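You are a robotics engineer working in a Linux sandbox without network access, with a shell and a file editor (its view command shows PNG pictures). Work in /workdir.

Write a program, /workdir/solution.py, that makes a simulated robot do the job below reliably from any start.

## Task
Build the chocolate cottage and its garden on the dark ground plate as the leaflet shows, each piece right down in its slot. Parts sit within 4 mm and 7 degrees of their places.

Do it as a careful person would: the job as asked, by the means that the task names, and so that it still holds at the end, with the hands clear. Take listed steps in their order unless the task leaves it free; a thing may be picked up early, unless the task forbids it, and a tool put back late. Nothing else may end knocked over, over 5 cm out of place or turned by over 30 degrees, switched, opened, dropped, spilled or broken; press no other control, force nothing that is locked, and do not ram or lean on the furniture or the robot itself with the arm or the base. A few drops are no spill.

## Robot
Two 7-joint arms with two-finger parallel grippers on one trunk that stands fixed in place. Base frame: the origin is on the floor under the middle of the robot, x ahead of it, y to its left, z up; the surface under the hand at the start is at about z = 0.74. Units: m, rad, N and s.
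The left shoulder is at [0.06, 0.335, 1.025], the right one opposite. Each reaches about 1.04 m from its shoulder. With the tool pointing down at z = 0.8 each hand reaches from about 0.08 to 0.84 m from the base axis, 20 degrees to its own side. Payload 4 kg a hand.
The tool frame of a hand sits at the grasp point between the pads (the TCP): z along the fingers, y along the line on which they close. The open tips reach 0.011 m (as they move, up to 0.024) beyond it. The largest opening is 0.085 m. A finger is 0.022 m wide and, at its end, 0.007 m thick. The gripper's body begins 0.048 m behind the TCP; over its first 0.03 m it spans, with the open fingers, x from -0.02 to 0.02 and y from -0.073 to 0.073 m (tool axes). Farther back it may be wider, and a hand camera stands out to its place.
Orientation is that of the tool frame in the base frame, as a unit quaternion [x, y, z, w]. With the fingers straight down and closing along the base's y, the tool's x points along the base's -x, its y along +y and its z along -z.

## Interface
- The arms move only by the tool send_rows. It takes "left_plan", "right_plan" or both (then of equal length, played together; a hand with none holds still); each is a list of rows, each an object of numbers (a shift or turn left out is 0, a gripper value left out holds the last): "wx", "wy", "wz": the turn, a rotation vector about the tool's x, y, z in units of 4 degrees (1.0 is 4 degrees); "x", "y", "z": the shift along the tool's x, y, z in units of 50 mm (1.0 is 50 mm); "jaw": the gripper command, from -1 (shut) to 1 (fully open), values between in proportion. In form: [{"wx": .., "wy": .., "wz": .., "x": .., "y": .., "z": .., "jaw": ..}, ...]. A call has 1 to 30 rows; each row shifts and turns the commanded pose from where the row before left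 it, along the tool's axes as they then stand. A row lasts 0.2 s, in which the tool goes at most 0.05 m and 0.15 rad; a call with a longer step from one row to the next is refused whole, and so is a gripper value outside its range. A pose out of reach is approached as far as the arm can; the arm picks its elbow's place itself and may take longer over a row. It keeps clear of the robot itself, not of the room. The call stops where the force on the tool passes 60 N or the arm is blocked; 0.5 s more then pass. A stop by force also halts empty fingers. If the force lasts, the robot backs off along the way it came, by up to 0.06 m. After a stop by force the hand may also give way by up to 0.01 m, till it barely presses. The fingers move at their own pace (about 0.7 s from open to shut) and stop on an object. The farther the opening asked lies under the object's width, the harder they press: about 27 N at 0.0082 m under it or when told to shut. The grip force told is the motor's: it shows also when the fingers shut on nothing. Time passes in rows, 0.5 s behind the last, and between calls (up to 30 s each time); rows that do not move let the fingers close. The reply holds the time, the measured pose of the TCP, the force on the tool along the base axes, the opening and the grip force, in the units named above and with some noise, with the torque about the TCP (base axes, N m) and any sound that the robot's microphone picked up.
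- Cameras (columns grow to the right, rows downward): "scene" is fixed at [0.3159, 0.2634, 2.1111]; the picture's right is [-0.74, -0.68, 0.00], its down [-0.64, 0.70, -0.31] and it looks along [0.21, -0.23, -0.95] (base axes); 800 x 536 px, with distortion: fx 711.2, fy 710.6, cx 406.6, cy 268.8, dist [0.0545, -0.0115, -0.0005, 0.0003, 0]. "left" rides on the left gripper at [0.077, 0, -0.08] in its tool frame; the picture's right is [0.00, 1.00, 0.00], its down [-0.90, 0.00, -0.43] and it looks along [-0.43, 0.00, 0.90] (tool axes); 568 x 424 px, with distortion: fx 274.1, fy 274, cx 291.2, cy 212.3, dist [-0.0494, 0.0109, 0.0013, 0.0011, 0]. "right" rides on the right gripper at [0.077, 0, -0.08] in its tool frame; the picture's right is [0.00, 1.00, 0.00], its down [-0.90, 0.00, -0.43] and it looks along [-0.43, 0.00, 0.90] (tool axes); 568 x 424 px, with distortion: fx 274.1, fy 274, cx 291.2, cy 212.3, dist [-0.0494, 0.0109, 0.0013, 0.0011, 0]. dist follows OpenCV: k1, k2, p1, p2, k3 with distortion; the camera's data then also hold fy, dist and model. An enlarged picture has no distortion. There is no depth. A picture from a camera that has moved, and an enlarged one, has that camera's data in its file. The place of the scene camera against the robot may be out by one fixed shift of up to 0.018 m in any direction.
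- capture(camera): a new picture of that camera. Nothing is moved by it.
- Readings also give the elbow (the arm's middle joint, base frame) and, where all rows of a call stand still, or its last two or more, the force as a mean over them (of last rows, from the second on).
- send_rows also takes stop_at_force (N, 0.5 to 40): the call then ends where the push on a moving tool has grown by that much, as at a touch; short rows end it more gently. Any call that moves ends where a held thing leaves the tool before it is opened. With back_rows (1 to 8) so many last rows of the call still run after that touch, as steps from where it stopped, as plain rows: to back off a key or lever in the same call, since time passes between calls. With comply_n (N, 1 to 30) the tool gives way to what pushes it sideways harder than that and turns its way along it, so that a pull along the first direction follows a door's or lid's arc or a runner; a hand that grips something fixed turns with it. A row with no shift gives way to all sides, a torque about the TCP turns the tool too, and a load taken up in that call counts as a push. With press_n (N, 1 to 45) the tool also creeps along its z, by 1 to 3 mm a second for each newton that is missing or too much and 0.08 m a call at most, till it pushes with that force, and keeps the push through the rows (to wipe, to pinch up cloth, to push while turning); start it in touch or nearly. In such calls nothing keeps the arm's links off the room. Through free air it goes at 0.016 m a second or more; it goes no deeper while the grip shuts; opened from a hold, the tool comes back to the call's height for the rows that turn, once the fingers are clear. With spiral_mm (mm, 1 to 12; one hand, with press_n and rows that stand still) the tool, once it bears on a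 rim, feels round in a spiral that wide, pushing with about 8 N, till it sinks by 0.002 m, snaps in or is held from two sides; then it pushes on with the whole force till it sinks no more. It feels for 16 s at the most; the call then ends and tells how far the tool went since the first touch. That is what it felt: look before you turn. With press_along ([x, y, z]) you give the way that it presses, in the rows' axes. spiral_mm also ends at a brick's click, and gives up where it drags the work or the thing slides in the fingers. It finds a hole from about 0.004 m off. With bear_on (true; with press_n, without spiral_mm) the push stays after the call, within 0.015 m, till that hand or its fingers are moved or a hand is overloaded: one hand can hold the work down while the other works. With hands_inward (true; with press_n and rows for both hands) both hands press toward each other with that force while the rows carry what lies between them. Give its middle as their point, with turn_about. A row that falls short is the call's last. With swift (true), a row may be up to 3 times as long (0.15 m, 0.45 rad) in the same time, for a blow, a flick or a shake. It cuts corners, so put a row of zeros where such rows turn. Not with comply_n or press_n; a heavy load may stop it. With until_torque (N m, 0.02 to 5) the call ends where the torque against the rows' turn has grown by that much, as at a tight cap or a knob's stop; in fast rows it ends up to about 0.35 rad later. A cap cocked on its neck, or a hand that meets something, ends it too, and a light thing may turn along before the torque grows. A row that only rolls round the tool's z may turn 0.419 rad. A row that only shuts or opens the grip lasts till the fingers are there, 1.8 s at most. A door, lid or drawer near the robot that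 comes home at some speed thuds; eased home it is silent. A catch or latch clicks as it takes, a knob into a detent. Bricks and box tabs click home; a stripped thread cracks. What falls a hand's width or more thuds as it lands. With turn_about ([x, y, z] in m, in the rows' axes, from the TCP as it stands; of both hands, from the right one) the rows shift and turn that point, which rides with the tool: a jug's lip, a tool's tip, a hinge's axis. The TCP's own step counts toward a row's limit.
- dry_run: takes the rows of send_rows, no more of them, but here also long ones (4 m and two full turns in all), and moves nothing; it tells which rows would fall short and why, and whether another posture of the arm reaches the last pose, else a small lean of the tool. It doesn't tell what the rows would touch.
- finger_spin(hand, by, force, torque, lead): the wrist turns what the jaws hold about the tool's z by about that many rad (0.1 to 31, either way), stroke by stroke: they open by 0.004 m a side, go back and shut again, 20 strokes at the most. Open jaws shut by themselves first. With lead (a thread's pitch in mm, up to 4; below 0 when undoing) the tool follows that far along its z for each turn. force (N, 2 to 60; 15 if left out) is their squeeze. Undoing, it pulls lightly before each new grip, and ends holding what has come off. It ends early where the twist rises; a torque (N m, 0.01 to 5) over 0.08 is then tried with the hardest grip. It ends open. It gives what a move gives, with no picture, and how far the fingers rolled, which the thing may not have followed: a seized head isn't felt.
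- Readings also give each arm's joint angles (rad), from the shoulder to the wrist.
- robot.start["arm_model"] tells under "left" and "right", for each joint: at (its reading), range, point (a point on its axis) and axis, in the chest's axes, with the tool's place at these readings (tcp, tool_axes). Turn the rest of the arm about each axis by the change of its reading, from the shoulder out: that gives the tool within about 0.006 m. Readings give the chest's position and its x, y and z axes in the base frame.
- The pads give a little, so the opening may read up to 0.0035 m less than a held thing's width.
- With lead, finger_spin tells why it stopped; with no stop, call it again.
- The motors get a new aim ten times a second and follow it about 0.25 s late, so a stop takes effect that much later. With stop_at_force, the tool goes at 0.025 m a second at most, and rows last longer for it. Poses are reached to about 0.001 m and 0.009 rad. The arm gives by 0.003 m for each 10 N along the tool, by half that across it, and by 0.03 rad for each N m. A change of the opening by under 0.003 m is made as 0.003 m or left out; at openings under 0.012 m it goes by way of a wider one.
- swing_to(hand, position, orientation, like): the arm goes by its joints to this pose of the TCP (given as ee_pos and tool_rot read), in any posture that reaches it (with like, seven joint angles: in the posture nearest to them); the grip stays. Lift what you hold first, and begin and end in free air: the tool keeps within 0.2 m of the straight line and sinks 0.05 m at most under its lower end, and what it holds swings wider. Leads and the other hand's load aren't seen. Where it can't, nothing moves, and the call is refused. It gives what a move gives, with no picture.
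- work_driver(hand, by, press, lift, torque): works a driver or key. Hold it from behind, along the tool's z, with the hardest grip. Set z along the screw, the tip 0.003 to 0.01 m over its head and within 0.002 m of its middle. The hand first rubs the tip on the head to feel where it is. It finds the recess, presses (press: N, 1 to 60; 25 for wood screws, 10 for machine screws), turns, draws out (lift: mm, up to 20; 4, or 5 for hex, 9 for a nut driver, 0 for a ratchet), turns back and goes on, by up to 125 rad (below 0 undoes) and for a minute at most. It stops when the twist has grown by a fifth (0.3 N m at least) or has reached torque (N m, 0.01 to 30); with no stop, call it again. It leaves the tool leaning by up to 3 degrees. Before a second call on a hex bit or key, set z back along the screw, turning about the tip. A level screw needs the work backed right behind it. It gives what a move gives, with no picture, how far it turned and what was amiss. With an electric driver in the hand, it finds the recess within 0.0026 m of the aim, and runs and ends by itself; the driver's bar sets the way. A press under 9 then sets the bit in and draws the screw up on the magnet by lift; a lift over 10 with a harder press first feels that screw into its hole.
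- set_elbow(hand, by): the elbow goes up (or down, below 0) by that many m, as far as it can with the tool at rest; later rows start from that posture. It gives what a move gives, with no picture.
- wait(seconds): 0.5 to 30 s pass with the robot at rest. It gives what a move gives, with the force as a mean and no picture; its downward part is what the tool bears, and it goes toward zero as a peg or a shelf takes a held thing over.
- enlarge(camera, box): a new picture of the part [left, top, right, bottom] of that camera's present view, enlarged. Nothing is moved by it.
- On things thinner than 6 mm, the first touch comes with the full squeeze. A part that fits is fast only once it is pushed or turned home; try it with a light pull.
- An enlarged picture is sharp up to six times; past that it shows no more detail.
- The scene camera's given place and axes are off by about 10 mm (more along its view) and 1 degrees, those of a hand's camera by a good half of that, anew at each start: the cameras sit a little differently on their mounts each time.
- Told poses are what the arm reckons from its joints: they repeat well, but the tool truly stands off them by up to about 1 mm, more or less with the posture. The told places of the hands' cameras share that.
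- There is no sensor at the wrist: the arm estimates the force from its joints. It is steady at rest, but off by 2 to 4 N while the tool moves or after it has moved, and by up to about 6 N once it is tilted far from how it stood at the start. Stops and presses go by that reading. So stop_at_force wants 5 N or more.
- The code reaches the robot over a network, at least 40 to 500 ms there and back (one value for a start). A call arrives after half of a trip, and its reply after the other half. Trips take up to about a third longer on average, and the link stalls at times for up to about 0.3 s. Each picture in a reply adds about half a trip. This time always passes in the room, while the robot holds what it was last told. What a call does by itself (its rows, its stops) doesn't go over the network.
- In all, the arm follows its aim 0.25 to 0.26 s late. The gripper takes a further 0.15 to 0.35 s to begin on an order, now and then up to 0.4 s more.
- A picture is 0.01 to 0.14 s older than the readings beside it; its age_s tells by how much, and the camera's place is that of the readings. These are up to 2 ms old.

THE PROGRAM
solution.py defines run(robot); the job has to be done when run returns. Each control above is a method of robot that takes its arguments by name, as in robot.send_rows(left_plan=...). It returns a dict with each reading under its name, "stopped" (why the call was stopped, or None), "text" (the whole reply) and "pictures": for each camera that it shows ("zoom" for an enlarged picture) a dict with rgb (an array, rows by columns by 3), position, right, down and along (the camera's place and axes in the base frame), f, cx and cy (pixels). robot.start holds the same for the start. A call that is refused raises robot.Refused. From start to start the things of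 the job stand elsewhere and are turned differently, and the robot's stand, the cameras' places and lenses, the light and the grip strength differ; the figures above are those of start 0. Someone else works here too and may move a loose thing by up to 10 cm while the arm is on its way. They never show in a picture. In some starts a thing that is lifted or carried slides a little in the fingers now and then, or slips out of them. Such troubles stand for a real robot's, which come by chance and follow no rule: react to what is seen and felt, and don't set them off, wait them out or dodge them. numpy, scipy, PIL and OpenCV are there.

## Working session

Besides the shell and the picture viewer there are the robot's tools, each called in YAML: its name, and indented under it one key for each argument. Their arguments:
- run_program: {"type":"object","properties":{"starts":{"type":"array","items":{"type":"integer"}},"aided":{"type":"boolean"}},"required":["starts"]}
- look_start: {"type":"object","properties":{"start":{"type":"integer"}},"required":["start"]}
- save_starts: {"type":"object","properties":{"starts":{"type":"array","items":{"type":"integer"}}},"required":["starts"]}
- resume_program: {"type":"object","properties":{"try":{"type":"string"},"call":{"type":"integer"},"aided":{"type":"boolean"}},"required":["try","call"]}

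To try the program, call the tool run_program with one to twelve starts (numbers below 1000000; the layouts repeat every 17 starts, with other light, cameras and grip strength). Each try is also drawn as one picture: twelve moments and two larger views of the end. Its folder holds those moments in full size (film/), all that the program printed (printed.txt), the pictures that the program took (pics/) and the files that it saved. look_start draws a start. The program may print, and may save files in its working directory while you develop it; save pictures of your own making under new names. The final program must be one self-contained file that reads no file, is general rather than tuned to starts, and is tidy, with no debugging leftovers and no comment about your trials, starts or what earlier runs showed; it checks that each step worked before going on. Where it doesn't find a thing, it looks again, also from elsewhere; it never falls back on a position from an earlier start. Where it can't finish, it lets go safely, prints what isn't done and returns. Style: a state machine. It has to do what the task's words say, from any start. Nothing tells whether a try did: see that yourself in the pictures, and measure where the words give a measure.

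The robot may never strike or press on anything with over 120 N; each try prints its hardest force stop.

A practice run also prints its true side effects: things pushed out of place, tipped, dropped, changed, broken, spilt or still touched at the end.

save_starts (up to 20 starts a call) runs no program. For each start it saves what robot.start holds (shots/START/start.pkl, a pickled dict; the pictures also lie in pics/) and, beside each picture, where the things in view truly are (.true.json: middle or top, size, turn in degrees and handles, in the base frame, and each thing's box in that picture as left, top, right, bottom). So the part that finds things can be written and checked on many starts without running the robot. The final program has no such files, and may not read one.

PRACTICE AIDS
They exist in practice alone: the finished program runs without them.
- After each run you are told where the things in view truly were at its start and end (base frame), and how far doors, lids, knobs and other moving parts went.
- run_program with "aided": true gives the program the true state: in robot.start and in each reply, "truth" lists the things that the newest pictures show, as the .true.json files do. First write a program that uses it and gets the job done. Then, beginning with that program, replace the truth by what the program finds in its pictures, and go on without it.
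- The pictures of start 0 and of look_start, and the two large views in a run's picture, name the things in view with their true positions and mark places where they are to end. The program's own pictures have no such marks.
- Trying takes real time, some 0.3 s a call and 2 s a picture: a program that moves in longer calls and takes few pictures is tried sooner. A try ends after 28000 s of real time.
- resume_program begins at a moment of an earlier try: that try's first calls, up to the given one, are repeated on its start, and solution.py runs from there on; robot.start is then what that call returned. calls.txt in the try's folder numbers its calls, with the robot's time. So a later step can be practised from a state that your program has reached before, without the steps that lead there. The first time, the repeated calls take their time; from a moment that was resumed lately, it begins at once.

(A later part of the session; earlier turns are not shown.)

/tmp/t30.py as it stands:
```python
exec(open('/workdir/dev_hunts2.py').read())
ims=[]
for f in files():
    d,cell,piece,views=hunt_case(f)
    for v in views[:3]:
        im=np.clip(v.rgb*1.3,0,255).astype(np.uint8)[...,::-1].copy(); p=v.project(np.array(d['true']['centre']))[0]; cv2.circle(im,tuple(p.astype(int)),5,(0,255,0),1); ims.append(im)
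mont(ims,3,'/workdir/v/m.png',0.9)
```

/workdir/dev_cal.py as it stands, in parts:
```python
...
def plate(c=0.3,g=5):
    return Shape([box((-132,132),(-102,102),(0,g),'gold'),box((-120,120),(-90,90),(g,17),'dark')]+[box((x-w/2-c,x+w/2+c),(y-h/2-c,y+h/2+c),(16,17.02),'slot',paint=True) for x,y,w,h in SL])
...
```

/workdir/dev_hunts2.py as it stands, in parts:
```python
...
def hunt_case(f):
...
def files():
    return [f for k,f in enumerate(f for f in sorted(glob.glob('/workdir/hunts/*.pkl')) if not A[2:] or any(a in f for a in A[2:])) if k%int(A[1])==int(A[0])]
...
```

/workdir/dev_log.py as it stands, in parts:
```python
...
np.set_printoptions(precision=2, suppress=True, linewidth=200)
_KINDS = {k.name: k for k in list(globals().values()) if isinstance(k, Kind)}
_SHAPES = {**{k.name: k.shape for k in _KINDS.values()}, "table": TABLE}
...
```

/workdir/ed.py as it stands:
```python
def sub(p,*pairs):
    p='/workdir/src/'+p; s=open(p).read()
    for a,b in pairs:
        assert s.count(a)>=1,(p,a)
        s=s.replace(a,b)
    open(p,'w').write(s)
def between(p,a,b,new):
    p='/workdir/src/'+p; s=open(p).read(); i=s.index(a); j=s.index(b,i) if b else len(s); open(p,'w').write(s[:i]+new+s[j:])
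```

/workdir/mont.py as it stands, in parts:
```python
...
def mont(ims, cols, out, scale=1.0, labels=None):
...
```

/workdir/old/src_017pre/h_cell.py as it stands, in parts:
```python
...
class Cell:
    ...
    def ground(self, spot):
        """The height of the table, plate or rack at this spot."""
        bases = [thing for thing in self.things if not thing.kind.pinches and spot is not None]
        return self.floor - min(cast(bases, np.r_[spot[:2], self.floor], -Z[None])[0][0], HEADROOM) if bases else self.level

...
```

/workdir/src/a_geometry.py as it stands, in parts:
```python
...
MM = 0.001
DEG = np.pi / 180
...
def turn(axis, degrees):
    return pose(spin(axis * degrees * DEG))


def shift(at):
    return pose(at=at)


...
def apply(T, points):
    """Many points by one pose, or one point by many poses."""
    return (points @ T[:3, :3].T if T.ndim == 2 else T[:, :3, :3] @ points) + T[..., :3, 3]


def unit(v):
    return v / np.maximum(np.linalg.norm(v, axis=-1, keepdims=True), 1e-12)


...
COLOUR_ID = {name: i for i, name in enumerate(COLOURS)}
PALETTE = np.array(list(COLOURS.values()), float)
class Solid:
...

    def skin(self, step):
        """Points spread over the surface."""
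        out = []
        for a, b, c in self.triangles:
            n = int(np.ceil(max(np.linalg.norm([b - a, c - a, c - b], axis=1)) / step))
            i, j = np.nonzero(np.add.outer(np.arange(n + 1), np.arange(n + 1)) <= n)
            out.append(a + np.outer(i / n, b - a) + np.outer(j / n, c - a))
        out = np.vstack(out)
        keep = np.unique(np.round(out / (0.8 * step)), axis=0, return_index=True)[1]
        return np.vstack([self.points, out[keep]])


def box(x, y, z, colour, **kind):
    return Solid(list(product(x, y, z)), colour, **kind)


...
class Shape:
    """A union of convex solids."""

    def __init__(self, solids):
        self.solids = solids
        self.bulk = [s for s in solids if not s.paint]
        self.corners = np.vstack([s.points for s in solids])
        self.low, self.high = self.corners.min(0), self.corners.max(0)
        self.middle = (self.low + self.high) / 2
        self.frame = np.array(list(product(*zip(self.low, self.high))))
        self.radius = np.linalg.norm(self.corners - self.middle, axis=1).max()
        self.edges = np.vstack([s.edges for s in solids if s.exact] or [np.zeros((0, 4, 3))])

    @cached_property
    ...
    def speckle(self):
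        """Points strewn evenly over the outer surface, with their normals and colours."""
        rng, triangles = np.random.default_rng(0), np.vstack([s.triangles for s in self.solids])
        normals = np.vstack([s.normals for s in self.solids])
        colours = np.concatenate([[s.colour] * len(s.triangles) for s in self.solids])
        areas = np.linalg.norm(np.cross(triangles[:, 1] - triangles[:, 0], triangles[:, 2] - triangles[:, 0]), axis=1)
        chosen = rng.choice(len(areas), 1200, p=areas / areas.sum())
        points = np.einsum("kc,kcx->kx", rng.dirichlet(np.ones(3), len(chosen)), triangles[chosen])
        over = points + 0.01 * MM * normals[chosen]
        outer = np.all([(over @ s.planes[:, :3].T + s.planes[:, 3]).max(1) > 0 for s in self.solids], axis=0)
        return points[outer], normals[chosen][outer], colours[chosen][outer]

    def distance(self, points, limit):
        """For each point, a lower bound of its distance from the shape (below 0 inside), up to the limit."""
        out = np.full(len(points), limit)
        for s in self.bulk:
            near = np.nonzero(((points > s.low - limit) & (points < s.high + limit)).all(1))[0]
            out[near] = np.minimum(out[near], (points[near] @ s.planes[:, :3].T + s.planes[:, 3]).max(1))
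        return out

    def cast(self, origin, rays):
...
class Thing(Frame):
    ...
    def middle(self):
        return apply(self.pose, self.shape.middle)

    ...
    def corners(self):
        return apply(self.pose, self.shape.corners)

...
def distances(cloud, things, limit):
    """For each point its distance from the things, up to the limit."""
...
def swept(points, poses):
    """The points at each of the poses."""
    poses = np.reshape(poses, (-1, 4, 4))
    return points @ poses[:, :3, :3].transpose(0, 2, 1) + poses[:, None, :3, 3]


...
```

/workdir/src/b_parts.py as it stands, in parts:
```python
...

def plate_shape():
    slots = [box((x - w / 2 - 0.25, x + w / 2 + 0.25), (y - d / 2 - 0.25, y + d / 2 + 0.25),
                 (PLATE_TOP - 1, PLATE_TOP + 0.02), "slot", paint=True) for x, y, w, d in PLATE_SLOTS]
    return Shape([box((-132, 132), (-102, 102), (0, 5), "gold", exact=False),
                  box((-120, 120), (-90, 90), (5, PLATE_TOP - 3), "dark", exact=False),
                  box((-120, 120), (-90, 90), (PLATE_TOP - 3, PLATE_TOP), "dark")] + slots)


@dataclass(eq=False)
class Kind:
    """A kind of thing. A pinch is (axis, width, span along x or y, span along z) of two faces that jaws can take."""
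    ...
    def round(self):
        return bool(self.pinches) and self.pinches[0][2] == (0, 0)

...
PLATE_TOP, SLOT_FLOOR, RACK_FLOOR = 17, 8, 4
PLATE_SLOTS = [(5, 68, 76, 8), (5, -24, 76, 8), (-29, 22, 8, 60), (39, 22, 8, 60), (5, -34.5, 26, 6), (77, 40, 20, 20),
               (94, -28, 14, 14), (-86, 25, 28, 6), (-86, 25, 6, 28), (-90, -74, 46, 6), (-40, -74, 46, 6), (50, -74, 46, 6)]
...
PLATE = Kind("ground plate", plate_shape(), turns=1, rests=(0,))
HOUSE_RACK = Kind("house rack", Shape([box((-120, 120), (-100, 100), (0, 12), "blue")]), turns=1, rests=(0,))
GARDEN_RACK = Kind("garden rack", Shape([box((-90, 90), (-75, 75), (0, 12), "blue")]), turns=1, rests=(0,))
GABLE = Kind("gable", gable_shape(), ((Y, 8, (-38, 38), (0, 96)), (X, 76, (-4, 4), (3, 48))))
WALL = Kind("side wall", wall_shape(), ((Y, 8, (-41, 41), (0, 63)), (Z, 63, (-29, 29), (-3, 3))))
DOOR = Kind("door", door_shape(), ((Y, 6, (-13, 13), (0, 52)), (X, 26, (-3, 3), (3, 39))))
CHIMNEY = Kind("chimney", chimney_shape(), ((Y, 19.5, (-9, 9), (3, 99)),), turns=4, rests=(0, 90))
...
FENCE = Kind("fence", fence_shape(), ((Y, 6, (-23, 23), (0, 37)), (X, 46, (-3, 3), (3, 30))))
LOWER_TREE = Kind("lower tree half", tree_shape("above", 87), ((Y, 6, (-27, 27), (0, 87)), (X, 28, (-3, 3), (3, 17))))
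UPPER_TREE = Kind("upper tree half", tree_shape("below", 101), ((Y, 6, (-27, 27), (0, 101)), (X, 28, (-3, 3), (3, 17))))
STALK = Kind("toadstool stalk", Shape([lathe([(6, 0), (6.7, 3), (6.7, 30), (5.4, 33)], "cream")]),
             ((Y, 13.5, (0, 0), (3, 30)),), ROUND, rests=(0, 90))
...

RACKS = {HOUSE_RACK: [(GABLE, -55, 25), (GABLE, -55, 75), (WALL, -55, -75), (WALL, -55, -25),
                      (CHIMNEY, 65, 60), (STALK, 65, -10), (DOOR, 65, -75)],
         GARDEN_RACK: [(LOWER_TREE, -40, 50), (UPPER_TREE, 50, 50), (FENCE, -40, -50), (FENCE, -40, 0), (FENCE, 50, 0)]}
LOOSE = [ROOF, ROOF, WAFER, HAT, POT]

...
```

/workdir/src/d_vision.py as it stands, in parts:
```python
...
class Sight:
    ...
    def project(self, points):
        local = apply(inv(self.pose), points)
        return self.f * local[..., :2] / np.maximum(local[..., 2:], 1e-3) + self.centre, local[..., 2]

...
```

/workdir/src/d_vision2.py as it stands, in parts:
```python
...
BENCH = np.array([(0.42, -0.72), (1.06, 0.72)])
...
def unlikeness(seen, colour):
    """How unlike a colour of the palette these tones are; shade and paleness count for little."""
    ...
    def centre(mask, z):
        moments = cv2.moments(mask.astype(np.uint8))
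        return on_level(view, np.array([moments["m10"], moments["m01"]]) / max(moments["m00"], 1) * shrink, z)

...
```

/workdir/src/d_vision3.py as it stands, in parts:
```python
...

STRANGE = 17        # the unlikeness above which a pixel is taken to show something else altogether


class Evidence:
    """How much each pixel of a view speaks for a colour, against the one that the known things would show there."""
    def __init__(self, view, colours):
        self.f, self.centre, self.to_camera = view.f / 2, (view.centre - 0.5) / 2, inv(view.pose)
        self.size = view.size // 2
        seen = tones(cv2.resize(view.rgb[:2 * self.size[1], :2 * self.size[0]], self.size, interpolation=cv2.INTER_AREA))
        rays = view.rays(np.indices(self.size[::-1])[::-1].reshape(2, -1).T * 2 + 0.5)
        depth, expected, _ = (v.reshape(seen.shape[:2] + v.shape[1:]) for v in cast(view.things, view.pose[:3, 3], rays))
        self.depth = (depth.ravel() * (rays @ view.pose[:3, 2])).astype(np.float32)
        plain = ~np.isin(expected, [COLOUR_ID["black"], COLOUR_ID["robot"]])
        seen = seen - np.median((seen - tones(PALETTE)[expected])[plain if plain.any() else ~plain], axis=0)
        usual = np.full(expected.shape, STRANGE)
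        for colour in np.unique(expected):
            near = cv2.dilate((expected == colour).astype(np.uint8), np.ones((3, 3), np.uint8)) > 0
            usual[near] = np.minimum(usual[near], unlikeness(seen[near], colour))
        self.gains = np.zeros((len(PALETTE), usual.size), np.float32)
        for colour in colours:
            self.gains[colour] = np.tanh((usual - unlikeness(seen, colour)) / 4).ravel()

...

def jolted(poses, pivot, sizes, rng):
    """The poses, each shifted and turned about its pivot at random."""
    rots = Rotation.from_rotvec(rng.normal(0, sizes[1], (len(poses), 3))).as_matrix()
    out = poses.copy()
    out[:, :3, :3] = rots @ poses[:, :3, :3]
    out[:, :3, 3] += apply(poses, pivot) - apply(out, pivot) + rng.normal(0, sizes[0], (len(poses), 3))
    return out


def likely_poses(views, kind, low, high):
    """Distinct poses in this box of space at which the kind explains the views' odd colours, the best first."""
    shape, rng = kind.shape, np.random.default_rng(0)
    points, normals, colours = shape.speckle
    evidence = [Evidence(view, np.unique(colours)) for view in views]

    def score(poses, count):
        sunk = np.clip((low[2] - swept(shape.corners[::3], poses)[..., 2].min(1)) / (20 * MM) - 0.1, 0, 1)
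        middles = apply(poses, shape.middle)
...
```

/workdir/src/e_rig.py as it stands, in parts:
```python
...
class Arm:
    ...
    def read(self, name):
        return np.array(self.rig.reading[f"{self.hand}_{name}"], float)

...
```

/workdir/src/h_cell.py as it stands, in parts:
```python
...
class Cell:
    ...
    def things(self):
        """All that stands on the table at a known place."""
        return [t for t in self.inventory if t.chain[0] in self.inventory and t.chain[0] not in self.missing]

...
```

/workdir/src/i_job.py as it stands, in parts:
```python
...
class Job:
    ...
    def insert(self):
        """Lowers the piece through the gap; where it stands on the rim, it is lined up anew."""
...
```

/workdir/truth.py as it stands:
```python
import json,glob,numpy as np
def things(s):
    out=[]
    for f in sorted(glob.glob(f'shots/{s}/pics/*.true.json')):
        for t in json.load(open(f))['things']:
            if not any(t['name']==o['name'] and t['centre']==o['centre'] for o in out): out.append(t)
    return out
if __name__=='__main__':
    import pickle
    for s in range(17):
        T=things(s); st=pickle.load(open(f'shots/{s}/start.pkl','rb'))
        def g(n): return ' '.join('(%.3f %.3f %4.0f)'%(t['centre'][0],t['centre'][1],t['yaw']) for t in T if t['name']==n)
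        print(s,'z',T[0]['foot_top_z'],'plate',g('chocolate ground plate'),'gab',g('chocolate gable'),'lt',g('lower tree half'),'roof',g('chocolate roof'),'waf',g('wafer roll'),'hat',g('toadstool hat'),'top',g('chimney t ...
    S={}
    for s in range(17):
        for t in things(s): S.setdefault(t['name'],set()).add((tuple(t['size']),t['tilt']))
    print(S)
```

View /workdir/v/m.png

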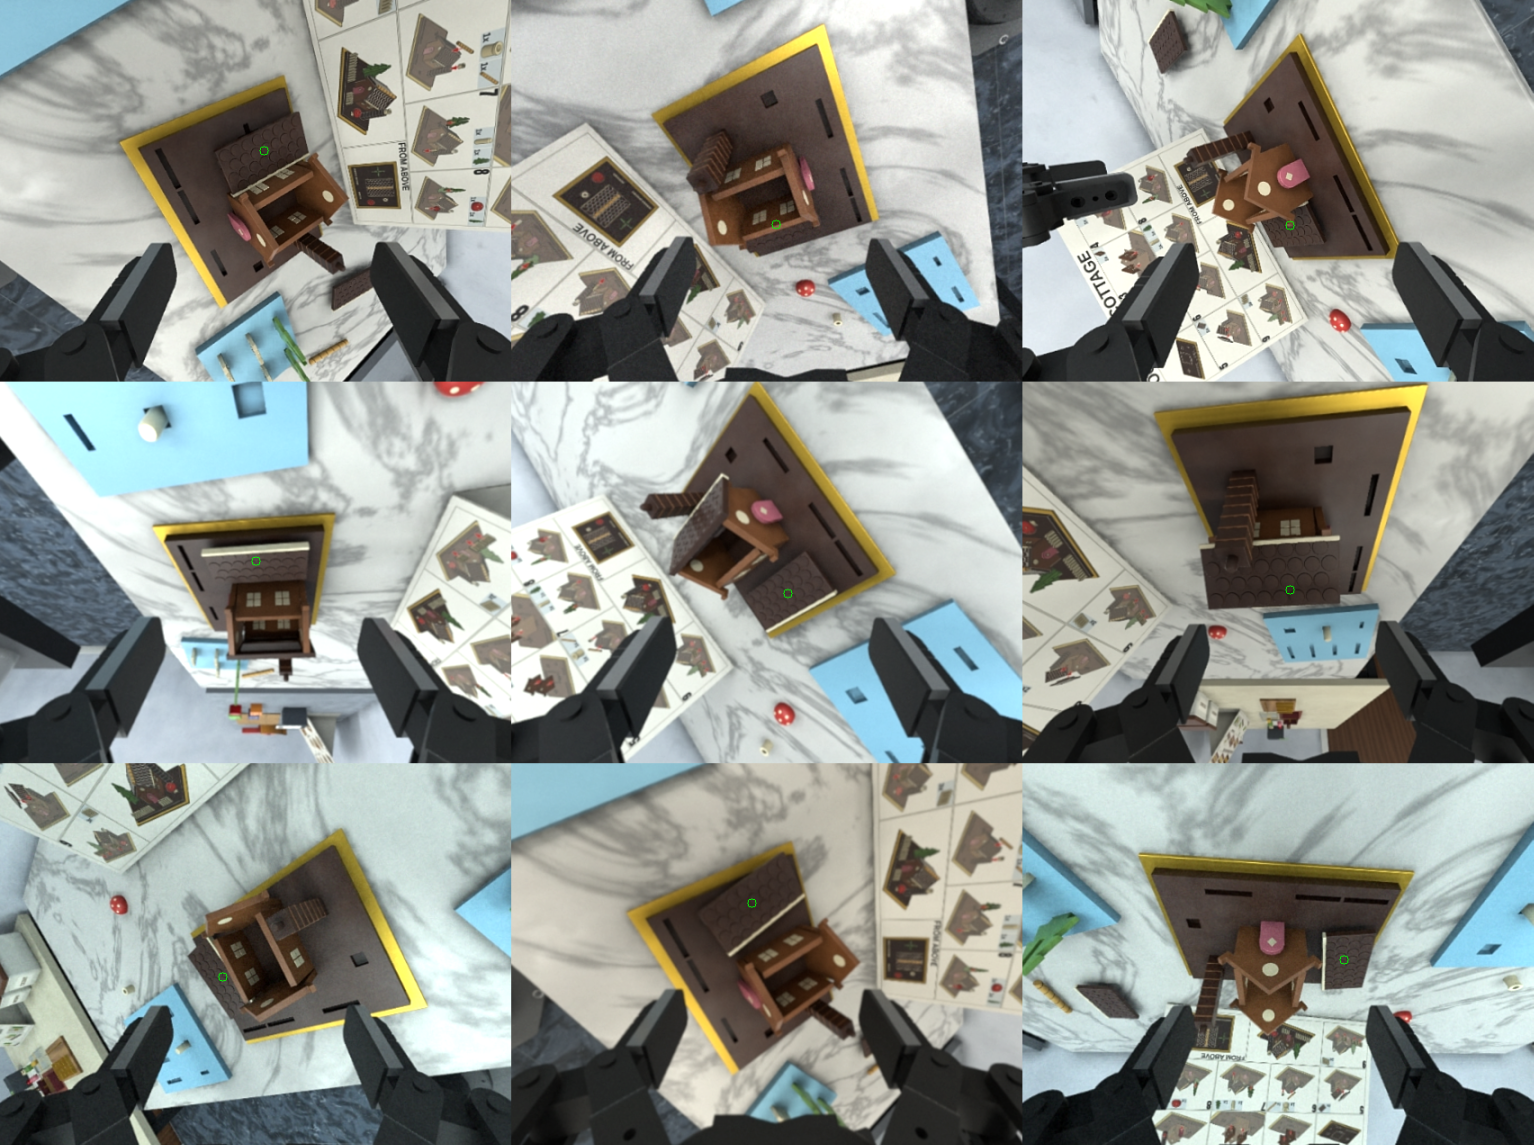

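```bash
cd /workdir; cat > /tmp/e2.py <<'EOF'
import sys; sys.path.insert(0,'/workdir')
from ed import *
sub('a_geometry.py',
('''    """A union of convex solids."""

    def __init__(self, solids):
        self.solids = solids
''','''    """A union of convex solids. Its holes take no room, but are not drawn."""

    def __init__(self, solids, holes=()):
        self.solids, self.holes = solids, holes
'''),
('''"""Points strewn evenly over the outer surface, with their normals and colours."""''','''"""Points strewn over the outer surface, more densely on the telling icing, with their normals and colours."""'''),
('''        chosen = rng.choice(len(areas), 1200, p=areas / areas.sum())
''','''        areas[colours == COLOUR_ID["cream"]] *= 3
        chosen = rng.choice(len(areas), 1200, p=areas / areas.sum())
'''),
('''            out[near] = np.minimum(out[near], (points[near] @ s.planes[:, :3].T + s.planes[:, 3]).max(1))
        return out
''','''            out[near] = np.minimum(out[near], s.distance(points[near]))
        inside = np.nonzero(out < 0)[0]
        for hole in self.holes if len(inside) else ():
            out[inside] = np.maximum(out[inside], np.minimum(-hole.distance(points[inside]), 0))
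        return out
'''),
('''    def skin(self, step):
''','''    def distance(self, points):
        return (points @ self.planes[:, :3].T + self.planes[:, 3]).max(1)

    def skin(self, step):
'''),
("outer = np.all([(over @ s.planes[:, :3].T + s.planes[:, 3]).max(1) > 0 for s in self.solids], axis=0)","outer = np.all([s.distance(over) > 0 for s in self.solids], axis=0)"))
between('b_parts.py','def plate_shape():','@dataclass(eq=False)\nclass Kind','''def slot_box(x, y, width, depth, heights):
    return box((x - width / 2 - 0.25, x + width / 2 + 0.25), (y - depth / 2 - 0.25, y + depth / 2 + 0.25), heights, "slot", paint=True)


def plate_shape():
    mouths = [slot_box(*slot, (PLATE_TOP - 1, PLATE_TOP + 0.02)) for slot in PLATE_SLOTS]
    return Shape([box((-132, 132), (-102, 102), (0, 5), "gold", exact=False),
                  box((-120, 120), (-90, 90), (5, PLATE_TOP - 3), "dark", exact=False),
                  box((-120, 120), (-90, 90), (PLATE_TOP - 3, PLATE_TOP), "dark")] + mouths,
                 [slot_box(*slot, (SLOT_FLOOR, 30)) for slot in PLATE_SLOTS])


def rack_shape(half_x, half_y, stock):
    feet = [np.ptp(kind.shape.corners[kind.shape.corners[:, 2] < 4 * MM], axis=0) / MM for kind, _, _ in stock]
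    return Shape([box((-half_x, half_x), (-half_y, half_y), (0, 12), "blue")],
                 [slot_box(x, y, *size[:2], (RACK_FLOOR, 30)) for (_, x, y), size in zip(stock, feet)])


''')
sub('b_parts.py',
('''HOUSE_RACK = Kind("house rack", Shape([box((-120, 120), (-100, 100), (0, 12), "blue")]), turns=1, rests=(0,))
GARDEN_RACK = Kind("garden rack", Shape([box((-90, 90), (-75, 75), (0, 12), "blue")]), turns=1, rests=(0,))
''',''),
('''RACKS = {HOUSE_RACK: [(GABLE, -55, 25), (GABLE, -55, 75), (WALL, -55, -75), (WALL, -55, -25),
                      (CHIMNEY, 65, 60), (STALK, 65, -10), (DOOR, 65, -75)],
         GARDEN_RACK: [(LOWER_TREE, -40, 50), (UPPER_TREE, 50, 50), (FENCE, -40, -50), (FENCE, -40, 0), (FENCE, 50, 0)]}
''','''HOUSE_STOCK = [(GABLE, -55, 25), (GABLE, -55, 75), (WALL, -55, -75), (WALL, -55, -25),
               (CHIMNEY, 65, 60), (STALK, 65, -10), (DOOR, 65, -75)]
GARDEN_STOCK = [(LOWER_TREE, -40, 50), (UPPER_TREE, 50, 50), (FENCE, -40, -50), (FENCE, -40, 0), (FENCE, 50, 0)]
RACKS = {Kind("house rack", rack_shape(120, 100, HOUSE_STOCK), turns=1, rests=(0,)): HOUSE_STOCK,
         Kind("garden rack", rack_shape(90, 75, GARDEN_STOCK), turns=1, rests=(0,)): GARDEN_STOCK}
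'''))
between('d_vision3.py','def jolted(','def likely_poses','''class Ground:
    """A box of space in which a piece is sought, with each place's distance from the known things."""

    def __init__(self, things, low, high, shape):
        self.low, self.high, self.step = low, high, max((high - low).max() / 130, MM)
        self.origin = low - shape.radius
        grid = np.mgrid[tuple(slice(a, b, self.step) for a, b in zip(self.origin, high + shape.radius))]
        self.room = distances(grid.reshape(3, -1).T, things, 0.025).reshape(grid.shape[1:])
        tips = shape.corners[ConvexHull(shape.corners).vertices]
        self.points = np.vstack([tips[::len(tips) // 30 + 1], shape.speckle[0][:90]])
        self.centre = shape.skin.mean(0)

    def at(self, points):
        cells = np.clip(np.rint((points - self.origin) / self.step).astype(int), 0, np.array(self.room.shape) - 1)
        return self.room[cells[..., 0], cells[..., 1], cells[..., 2]]

    def unrest(self, poses):
        """For each pose, how far the piece is from resting: sunk into something, or unsupported on one side."""
        cloud, angles = swept(self.points, poses), np.arange(6) * 60 * DEG
        room = self.at(cloud)
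        ahead = (cloud - apply(poses, self.centre)[:, None])[..., :2] @ np.array([np.cos(angles), np.sin(angles)])
        unsupported = np.where(ahead > -3 * MM, room[..., None], 1).min(1).max(1)
        return np.maximum(np.maximum(-2 * room.min(1), unsupported) - self.step, 0)


def jolted(poses, pivot, sizes, rng):
    """The poses, each shifted and turned about its pivot at random."""
    rots = Rotation.from_rotvec(rng.normal(0, sizes[1], (len(poses), 3))).as_matrix()
    out = poses.copy()
    out[:, :3, :3] = rots @ poses[:, :3, :3]
    out[:, :3, 3] += apply(poses, pivot) - apply(out, pivot) + rng.normal(0, sizes[0], (len(poses), 3))
    return out


''')
between('d_vision3.py','def likely_poses',None,'''def likely_poses(views, kind, ground, hints):
    """Distinct poses at which the kind rests on the ground and explains the views' odd colours, the best first."""
    shape, rng = kind.shape, np.random.default_rng(0)
    points, normals, colours = shape.speckle
    evidence = [Evidence(view, np.unique(colours)) for view in views]

    def score(poses, count, size):
        middles = apply(poses, shape.middle)
        outside = np.linalg.norm(middles - np.clip(middles, ground.low, ground.high), axis=1)
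        gains = np.sort([e.score(poses, points[:count], normals[:count], colours[:count]) for e in evidence], axis=0)
        gains[-1] = np.minimum(gains[-1], 3 * gains[-2] + 0.03)      # one view alone does not tell how far a thing is
        belief = 1 / (1 + (ground.unrest(poses) / (4 * MM + size * shape.radius)) ** 2)
        return np.minimum(gains.mean(0), gains.mean(0) * belief) - 5 * outside

    def improve(poses, sizes, count):
        for size in sizes:
            tries = np.concatenate([poses[:, None], jolted(np.repeat(poses, 23, axis=0), shape.middle, (
                size * shape.radius * 0.5, size), rng).reshape(-1, 23, 4, 4)], axis=1)
            scores = score(tries.reshape(-1, 4, 4), count, size).reshape(len(poses), -1)
            poses = tries[np.arange(len(poses)), scores.argmax(1)]
        kept, cloud = [], swept(points[:60], poses)
        for k in np.argsort(-scores.max(1)):
            alike = swept(points[:60], poses[k] @ kind.symmetries)
            if all(np.linalg.norm(alike - cloud[j], axis=2).mean(1).min() > 0.15 * shape.radius for j in kept):
                kept.append(k)
        return poses[kept]

    def seeds(colour, count):
        """Poses that put a point of this colour where the views agree on it, the best first."""
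        gains, shown = np.sum([e.at(apply(e.to_camera, spots), colour) for e in evidence], axis=0)
        chosen = np.repeat(np.argsort(-gains / (shown + 1.5))[:1000], 12)
        poses, anchors = np.tile(np.eye(4), (len(chosen), 1, 1)), rng.choice(points[colours == colour], len(chosen))
        lying = Rotation.from_euler("xz", np.c_[rng.choice((0, 90, 180, 270), len(poses)), rng.uniform(0, 360, len(poses))], True)
        poses[:, :3, :3] = np.where(rng.random((len(poses), 1, 1)) < 0.6, lying.as_matrix(), Rotation.random(len(poses), rng).as_matrix())
        poses[:, :3, 3] = spots[chosen] - np.einsum("kij,kj->ki", poses[:, :3, :3], anchors)
        return poses[np.argsort(-score(poses, 100, 0.3))[:count]]

    spots = rng.uniform(ground.low, ground.high, (1000000, 3))
    spots = spots[np.abs(ground.at(spots) - 0.011) < 0.012]
    poses = np.vstack([seeds(colour, 60) for colour in np.unique(colours) if np.mean(colours == colour) > 0.15])
    poses = improve(poses, np.geomspace(0.3, 0.1, 8), 120)[:8]
    flips = [shift(shape.middle) @ turn(axis, degrees) @ shift(-shape.middle) for axis in (X, Y, Z) for degrees in (90, 180, 270)]
    poses = improve(np.array(hints + [T @ flip for T in poses for flip in [np.eye(4)] + flips]), np.geomspace(0.2, 0.06, 8), 200)[:14]
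    poses = improve(poses, np.geomspace(0.1, 0.015, 16), 500)
    return list(zip(score(poses, 500, 0), poses))
''')
EOF
python3 /tmp/e2.py; grep -n "HOUSE_RACK\|GARDEN_RACK" src/*.py *.py | grep -v "^solution" | head
cat > /tmp/t31.py <<'EOF'
exec(open('/workdir/dev_hunts2.py').read())
for f in files():
    d,cell,piece,views=hunt_case(f); t0=time.process_time()
    if not d['true']: continue
    true=np.array(d['true']['centre']); place=np.clip(piece.middle[:2], *BENCH + [(0.14, 0.1), (-0.2, -0.1)])
    low, high = np.r_[np.maximum(place - 0.2, BENCH[0]), cell.level], np.r_[place + 0.2, cell.floor]
    if (true<low).any() or (true>high).any(): print(f[-12:-4],'outside'); continue
    g=Ground(cell.things+[cell.table],low,high,piece.shape); t1=time.process_time()
    r=likely_poses(views[:3],piece.kind,g,[]); tried=[]; out=[]
    for s,T in r:
        m=apply(T,piece.shape.middle)
        if all(np.linalg.norm(m-o)>0.03 for o in tried) and len(tried)<4:
            tried.append(m); e=np.linalg.norm(m-true)/MM; out.append(f"{s:.3f}@{e:.0f}"+('*' if e<25 else ''))
    print(f[-18:-4].split('start')[1].ljust(7),piece.kind.name[:10].ljust(10),' '.join(out),'cpu %.0f+%.0f'%(t1-t0,time.process_time()-t1),flush=True)
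EOF
export OMP_NUM_THREADS=1; python3 /tmp/t31.py 0 2 > /tmp/a.txt 2>&1 & python3 /tmp/t31.py 1 2 > /tmp/b.txt 2>&1; wait; cat /tmp/a.txt /tmp/b.txt | sort
```

```text
dev_ident.py:16:        for kind in (HOUSE_RACK,GARDEN_RACK,ROOF,WAFER,HAT,POT):
dev_plan.py:13:    for k,M in ((HOUSE_RACK,hr),(GARDEN_RACK,gr)):
                       ~~~~~~~~~^^^
                       ~~~~~~~~~^^^
    d,cell,piece,views=hunt_case(f); t0=time.process_time()
    d,cell,piece,views=hunt_case(f); t0=time.process_time()
  File "/tmp/t31.py", line 3, in <module>
  File "/tmp/t31.py", line 3, in <module>
  File "<string>", line 8, in hunt_case
  File "<string>", line 8, in hunt_case
KeyError: 'house rack'
KeyError: 'house rack'
Traceback (most recent call last):
Traceback (most recent call last):
```

```bash
cd /workdir; sed -i 's/^_KINDS = {k.name: k for k in list(globals().values()) if isinstance(k, Kind)}/HOUSE_RACK, GARDEN_RACK = RACKS\n&/' dev_log.py; head -12 dev_plan.py | cut -c1-200
export OMP_NUM_THREADS=1; python3 /tmp/t31.py 0 2 > /tmp/a.txt 2>&1 & python3 /tmp/t31.py 1 2 > /tmp/b.txt 2>&1; wait; cat /tmp/a.txt /tmp/b.txt | sort
```

```text
import glob,pickle,time,sys
exec(''.join(open(f).read() for f in sorted(glob.glob('/workdir/src/[abcef]_*.py'))))
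from truth import things as truth
np.set_printoptions(precision=2,suppress=True,linewidth=160)
# hat / pot places read off the top-down mosaics (pixel in tile)
HP={0:((157,134),(106,136)),1:((149,149),(113,146)),2:((144,111),(116,75)),3:((148,140),(175,146)),4:((162,141),(155,95)),5:((190,121),(127,112)),6:((177,86),(126,139)),7:((140,149),(136,70)),8:((167,
def layout(s):
    T=truth(s); g=lambda n:[t for t in T if t['name']==n]; P=lambda t:shift([t['centre'][0],t['centre'][1],0.74])@turn(Z,t['yaw'])
    plate=Thing(PLATE.shape,P(g('chocolate ground plate')[0]),kind=PLATE); out=[plate]
    gab=min(g('chocolate gable'),key=lambda t:t['centre'][0]) if len(g('chocolate gable'))==2 else None
    hr=P(gab)@standing(55,-25,0) if gab else P(g('chocolate chimney')[0])@standing(-65,-60,0)
    lt=g('lower tree half'); gr=P(lt[0])@standing(40,-50,0) if lt else P(g('upper tree half')[0])@standing(-50,-50,0)
25_155  fence      0.101@2* cpu 0+2
26_82   roof       0.274@2* cpu 0+2
28_108  wafer roll 0.229@3* 0.050@35 cpu 0+2
28_115  wafer roll 0.214@1* cpu 0+2
29_160  fence      0.107@3* cpu 0+2
29_38   side wall  0.188@2* cpu 0+2
33_110  chimney to 0.135@3* cpu 0+2
33_125  wafer roll 0.280@1* cpu 0+2
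33_139  toadstool  0.192@2* cpu 0+2
33_162  toadstool  0.229@1* cpu 0+2
33_178  upper tree 0.279@2* cpu 0+2
33_69   roof       0.279@8* cpu 1+3
33_91   roof       0.288@2* cpu 0+3
34_69   roof       0.110@213 0.078@243 0.064@231 cpu 1+3
34_75   roof       0.106@210 cpu 1+3
35_101  chimney to 0.247@1* cpu 0+2
35_115  wafer roll 0.246@2* cpu 0+2
35_129  toadstool  0.117@1* cpu 0+3
35_68   roof       0.088@295 cpu 1+3
35_82   roof       0.274@2* cpu 0+3
36_72   roof       0.168@5* cpu 1+3
36_86   roof       0.278@6* cpu 0+3
36_94   roof       0.048@6* 0.003@260 0.000@164 cpu 1+3
37_68   roof       0.116@3* 0.077@325 cpu 1+3
37_79   gable      0.090@169 0.073@2* cpu 0+2
38_110  chimney to 0.221@2* cpu 0+3
38_124  wafer roll 0.280@1* cpu 0+2
38_138  toadstool  0.082@3* 0.062@254 cpu 0+3
38_141  toadstool  0.090@3* 0.068@252 cpu 0+2
38_163  toadstool  0.213@2* cpu 0+2
38_178  upper tree 0.311@2* cpu 1+2
38_71   roof       0.105@9* cpu 1+3
38_73   gable      0.143@2* cpu 1+2
38_91   roof       0.260@1* cpu 1+3
39_7    gable      0.083@2* cpu 0+2
39_81   roof       0.142@1* cpu 1+3
40_69   roof       0.043@284 0.039@301 0.038@306 cpu 1+3
40_75   roof       0.068@303 0.058@303 cpu 1+3
40_77   gable      0.074@1* cpu 1+2
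40_79   gable      0.153@2* cpu 1+2
art36_99 outside
rt36_102 outside
```

```bash
cd /workdir; python3 - <<'EOF'
s=open('/tmp/t31.py').read()
s=s.replace("    if (true<low)","    high[0]=min(high[0],max(cell.plate.corners[:,0].max(),piece.middle[0])+0.03)\n    if (true<low)")
open('/tmp/t31.py','w').write(s)
EOF
export OMP_NUM_THREADS=1; python3 /tmp/t31.py 0 2 34_ 35_68 36_94 37_ 38_138 40_ > /tmp/a.txt 2>&1 & python3 /tmp/t31.py 1 2 34_ 35_68 36_94 37_ 38_138 40_ > /tmp/b.txt 2>&1; wait; cat /tmp/a.txt /tmp/b.txt | sort; python3 /tmp/t30.py 0 1 35_68 37_79 38_138
```

```text
34_69   roof       0.011@158 0.008@58 0.002@68 0.001@34 cpu 1+3
34_75   roof       0.013@163 0.011@66 0.004@30 0.002@179 cpu 1+3
35_68   roof       0.013@46 0.010@40 cpu 1+2
36_94   roof       0.051@4* 0.001@41 0.000@95 0.000@29 cpu 0+3
37_68   roof       0.117@1* cpu 0+2
37_79   gable      0.076@2* cpu 0+2
38_138  toadstool  0.082@3* 0.062@254 cpu 0+2
40_69   roof       0.023@3* 0.003@78 0.001@129 0.000@59 cpu 1+3
40_75   roof       0.029@9* 0.001@105 0.001@59 0.000@22* cpu 0+3
40_77   gable      0.076@1* cpu 0+2
40_79   gable      0.153@2* cpu 0+2
```

View /workdir/v/m.png

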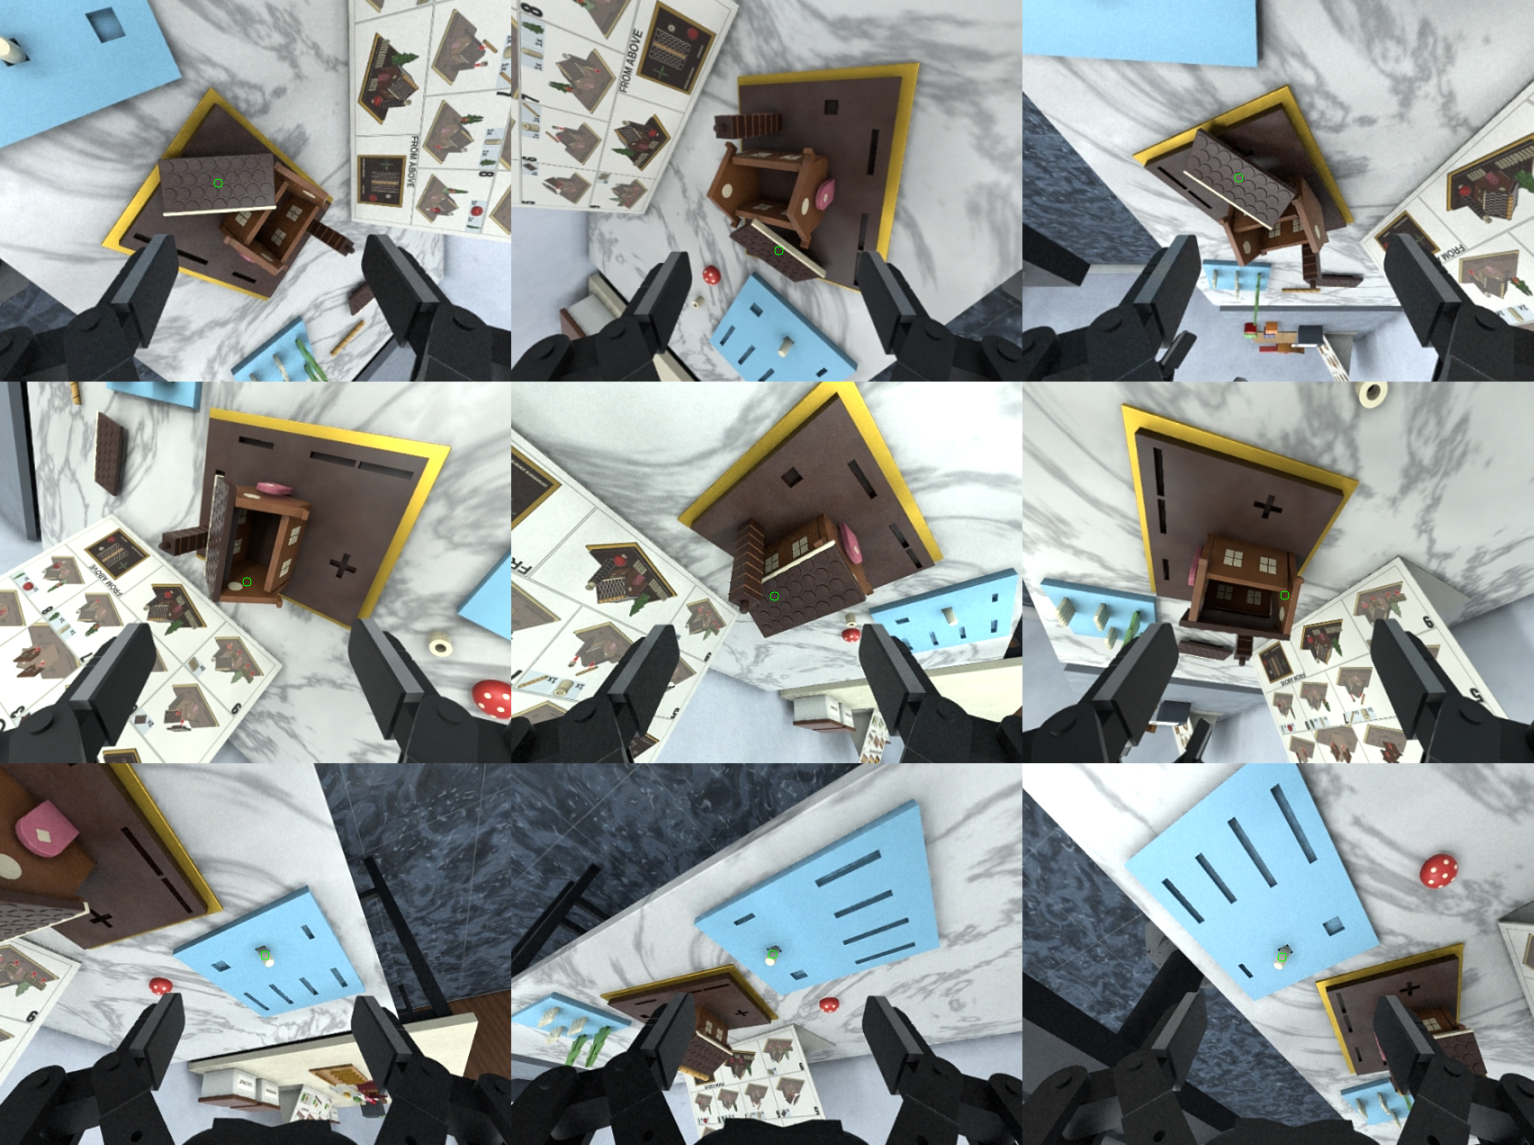

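```bash
cd /workdir; cat > /tmp/t32.py <<'EOF'
exec(open('/workdir/dev_hunts2.py').read())
ims=[]
for f in files():
    d,cell,piece,views=hunt_case(f); cs=np.unique(piece.shape.speckle[2])
    for v in views[:3]:
        e=Evidence(v,cs); p=v.project(np.array(d['true']['centre']))[0].astype(int); x0,y0=np.clip(p-(100,80),0,v.size-(200,160))
        ims.append(np.clip(v.rgb*1.3,0,255).astype(np.uint8)[y0:y0+160,x0:x0+200,::-1].copy())
        for c in cs[:2]:
            g=cv2.resize(e.gains[c].reshape(e.size[::-1]),tuple(v.size),interpolation=cv2.INTER_NEAREST)[y0:y0+160,x0:x0+200]
            ims.append(np.dstack([np.clip(-g,0,1)*160,np.clip(g,0,1)*255,np.clip(g,0,1)*255]).astype(np.uint8))
mont(ims,6,'/workdir/v/m.png',1.3)
EOF
OMP_NUM_THREADS=1 python3 /tmp/t32.py 0 1 35_68 34_69
```

```text
(no output)
```

View /workdir/v/m.png

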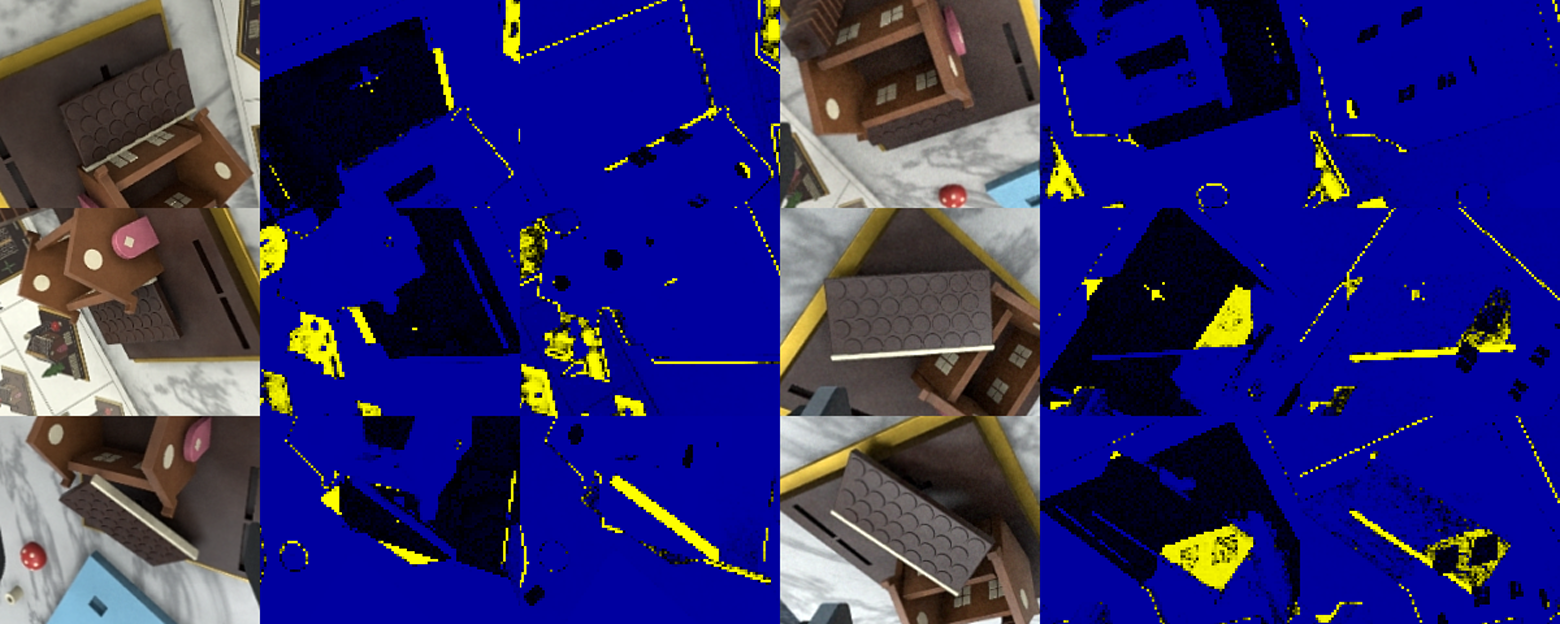

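```bash
cd /workdir; cat > /tmp/e3.py <<'EOF'
import sys; sys.path.insert(0,'/workdir')
from ed import *
between('d_vision3.py','        usual = np.full(expected.shape, STRANGE)','def jolted' if False else 'class Ground:','''        usual, square = np.full(expected.shape, STRANGE, float), np.ones((3, 3), np.uint8)
        for colour in np.unique(expected):
            near = cv2.dilate((expected == colour).astype(np.uint8), square) > 0
            usual[near] = np.minimum(usual[near], unlikeness(seen[near], colour))
        mixed = cv2.morphologyEx(expected.astype(np.uint8), cv2.MORPH_GRADIENT, square) > 0
        self.gains = np.zeros((len(BLURS), len(PALETTE), usual.size), np.float32)
        for (level, blur), colour in product(enumerate(BLURS), colours):
            gain = np.minimum(np.tanh((usual - unlikeness(seen, colour)) / 4), ~mixed)
            for _ in range(2 * blur):
                gain = np.maximum(gain, cv2.dilate(np.where(gain > 0.1, gain, -1), square) - 1 / blur)
            self.gains[level, colour] = np.maximum(gain, -1 / (1 + blur)).ravel()

    def at(self, local, colours, level):
        """The gain at points in the camera's frame, and whether the view shows them at all."""
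        depth = np.maximum(local[..., 2], 0.01)
        u, v = (np.rint(self.f * local[..., k] / depth + self.centre[k]).astype(int) for k in (0, 1))
        inside = (u >= 0) & (u < self.size[0]) & (v >= 0) & (v < self.size[1])
        cells = np.where(inside, v * self.size[0] + u, 0)
        shown = inside & (depth < self.depth[cells] + 2 * MM)
        return self.gains[level, colours, cells] * shown, shown

    def score(self, poses, points, normals, colours, level):
        """For each pose of the speckle, the gain summed over the area that it would cover."""
        poses = (self.to_camera @ poses).astype(np.float32)
        local = swept(points.astype(np.float32), poses)
        facing = np.maximum(-(unit(poses[:, :3, 3])[:, None] @ poses[:, :3, :3])[:, 0] @ normals.T, 0)
        return (self.at(local, colours, level)[0] * facing).mean(1)


''')
sub('d_vision3.py',('''something else altogether
''','''something else altogether
BLURS = (0, 2, 5)   # a coarse search lets the evidence spread by so many pixels
'''),
('''        gains = np.sort([e.score(poses, points[:count], normals[:count], colours[:count]) for e in evidence], axis=0)
''','''        level = np.digitize(size, (0.04, 0.13))
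        gains = np.sort([e.score(poses, points[:count], normals[:count], colours[:count], level) for e in evidence], axis=0)
'''),("e.at(apply(e.to_camera, spots), colour)","e.at(apply(e.to_camera, spots), colour, 0)"))
EOF
python3 /tmp/e3.py; export OMP_NUM_THREADS=1; python3 /tmp/t31.py 0 2 > /tmp/a.txt 2>&1 & python3 /tmp/t31.py 1 2 > /tmp/b.txt 2>&1; wait; cat /tmp/a.txt /tmp/b.txt | sort | sed 's/cpu.*//' | paste - - | column -t -s$'\t'
```

```text
bash: column: command not found
```

```bash
cat /tmp/a.txt /tmp/b.txt | sort | sed 's/cpu.*//' | paste - - -
```

```text
25_155  fence      0.098@3* 	26_82   roof       0.277@2* 	28_108  wafer roll 0.163@3* 0.066@33 
28_115  wafer roll 0.153@3* 	29_160  fence      0.107@3* 	29_38   side wall  0.184@3* 
33_110  chimney to 0.141@4* 	33_125  wafer roll 0.278@2* 	33_139  toadstool  0.187@2* 
33_162  toadstool  0.217@1* 	33_178  upper tree 0.223@1* 	33_69   roof       0.260@7* 
33_91   roof       0.288@2* 	34_69   roof       0.021@172 	34_75   roof       0.013@167 -0.004@182 
35_101  chimney to 0.244@1* 	35_115  wafer roll 0.239@3* 	35_129  toadstool  0.104@3* 
35_68   roof       0.089@7* -0.001@33 	35_82   roof       0.276@2* 	36_72   roof       0.131@5* 
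36_86   roof       0.279@5* 	36_94   roof       0.057@7* 	37_68   roof       0.111@2* 
37_79   gable      -0.053@47 -0.053@42 -0.065@60 	38_110  chimney to 0.188@2* 	38_124  wafer roll 0.280@1* 
38_138  toadstool  0.061@2* 	38_141  toadstool  0.060@3* 	38_163  toadstool  0.210@1* 
38_178  upper tree 0.302@4* 	38_71   roof       0.096@10* 0.028@45 	38_73   gable      0.120@1* 
38_91   roof       0.265@1* 	39_7    gable      0.064@10* 	39_81   roof       0.123@2* 
40_69   roof       0.040@7* -0.127@142 	40_75   roof       0.041@10* -0.091@122 -0.124@141 	40_77   gable      0.055@1* 
40_79   gable      0.125@3* 	art36_99 outside	rt36_102 outside
```

```bash
cd /workdir; cat > /tmp/e4.py <<'EOF'
import sys; sys.path.insert(0,'/workdir')
from ed import *
sub('d_vision3.py',
("def score(poses, count, size):","def score(poses, count, size, level):"),
("        level = np.digitize(size, (0.04, 0.13))\n",""),
('''    def improve(poses, sizes, count):
        for size in sizes:
''','''    def improve(poses, sizes, count, blur):
        for k, size in enumerate(sizes):
            level = round(blur * (1 - k / len(sizes)) ** 0.7)
'''),
("count, size).reshape","count, size, level).reshape"),
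("def seeds(colour, count):","def seeds(colour, level):"),
("score(poses, 100, 0.3))[:count]]","score(poses, 100, 0.3, level))[:50]]"),
('''    poses = np.vstack([seeds(colour, 60) for colour in np.unique(colours) if np.mean(colours == colour) > 0.15])
    poses = improve(poses, np.geomspace(0.3, 0.1, 8), 120)[:8]
''','''    poses = np.vstack([improve(seeds(colour, level), np.geomspace(0.3, 0.08, 10), 120, level)[:4]
                       for colour in np.unique(colours) if np.mean(colours == colour) > 0.15 for level in (0, 2)])
'''),
("np.geomspace(0.2, 0.06, 8), 200)[:14]","np.geomspace(0.2, 0.04, 10), 200, 1)[:14]"),
("np.geomspace(0.1, 0.015, 16), 500)","np.geomspace(0.08, 0.015, 16), 500, 0)"),
("score(poses, 500, 0)","score(poses, 500, 0, 0)"))
EOF
python3 /tmp/e4.py; export OMP_NUM_THREADS=1; python3 /tmp/t31.py 0 2 > /tmp/a.txt 2>&1 & python3 /tmp/t31.py 1 2 > /tmp/b.txt 2>&1; wait; cat /tmp/a.txt /tmp/b.txt | sort | paste - - 
```

```text
25_155  fence      0.098@2* cpu 0+3	26_82   roof       0.277@1* cpu 1+5
28_108  wafer roll 0.167@3* cpu 1+4	28_115  wafer roll 0.155@2* 0.033@29 cpu 1+3
29_160  fence      0.109@3* cpu 0+3	29_38   side wall  0.184@3* cpu 0+5
33_110  chimney to 0.140@3* cpu 0+3	33_125  wafer roll 0.279@1* cpu 0+3
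33_139  toadstool  0.193@2* cpu 0+3	33_162  toadstool  0.231@1* cpu 0+4
33_178  upper tree 0.251@1* cpu 1+3	33_69   roof       0.261@7* cpu 1+6
33_91   roof       0.288@2* cpu 0+5	34_69   roof       0.025@170 0.009@5* cpu 1+6
34_75   roof       0.027@164 cpu 1+6	35_101  chimney to 0.250@1* cpu 0+3
35_115  wafer roll 0.237@2* cpu 0+3	35_129  toadstool  0.122@1* cpu 0+3
35_68   roof       0.088@7* 0.010@34 0.006@32 cpu 1+5	35_82   roof       0.275@2* cpu 0+5
36_72   roof       0.129@5* cpu 0+5	36_86   roof       0.279@5* cpu 0+5
36_94   roof       0.058@7* 0.003@27 cpu 1+6	37_68   roof       0.113@2* cpu 1+6
37_79   gable      0.052@8* cpu 0+4	38_110  chimney to 0.189@1* cpu 0+3
38_124  wafer roll 0.284@1* cpu 0+3	38_138  toadstool  0.090@4* 0.053@250 cpu 0+3
38_141  toadstool  0.088@4* 0.066@250 cpu 0+3	38_163  toadstool  0.213@1* cpu 0+3
38_178  upper tree 0.310@1* cpu 0+3	38_71   roof       0.094@8* cpu 0+5
38_73   gable      0.121@2* cpu 0+3	38_91   roof       0.263@2* cpu 0+5
39_7    gable      0.074@3* cpu 1+3	39_81   roof       0.132@8* cpu 1+5
40_69   roof       0.039@10* cpu 1+6	40_75   roof       0.043@10* cpu 1+5
40_77   gable      0.049@2* cpu 1+3	40_79   gable      0.124@3* cpu 0+3
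art36_99 outside	rt36_102 outside
```

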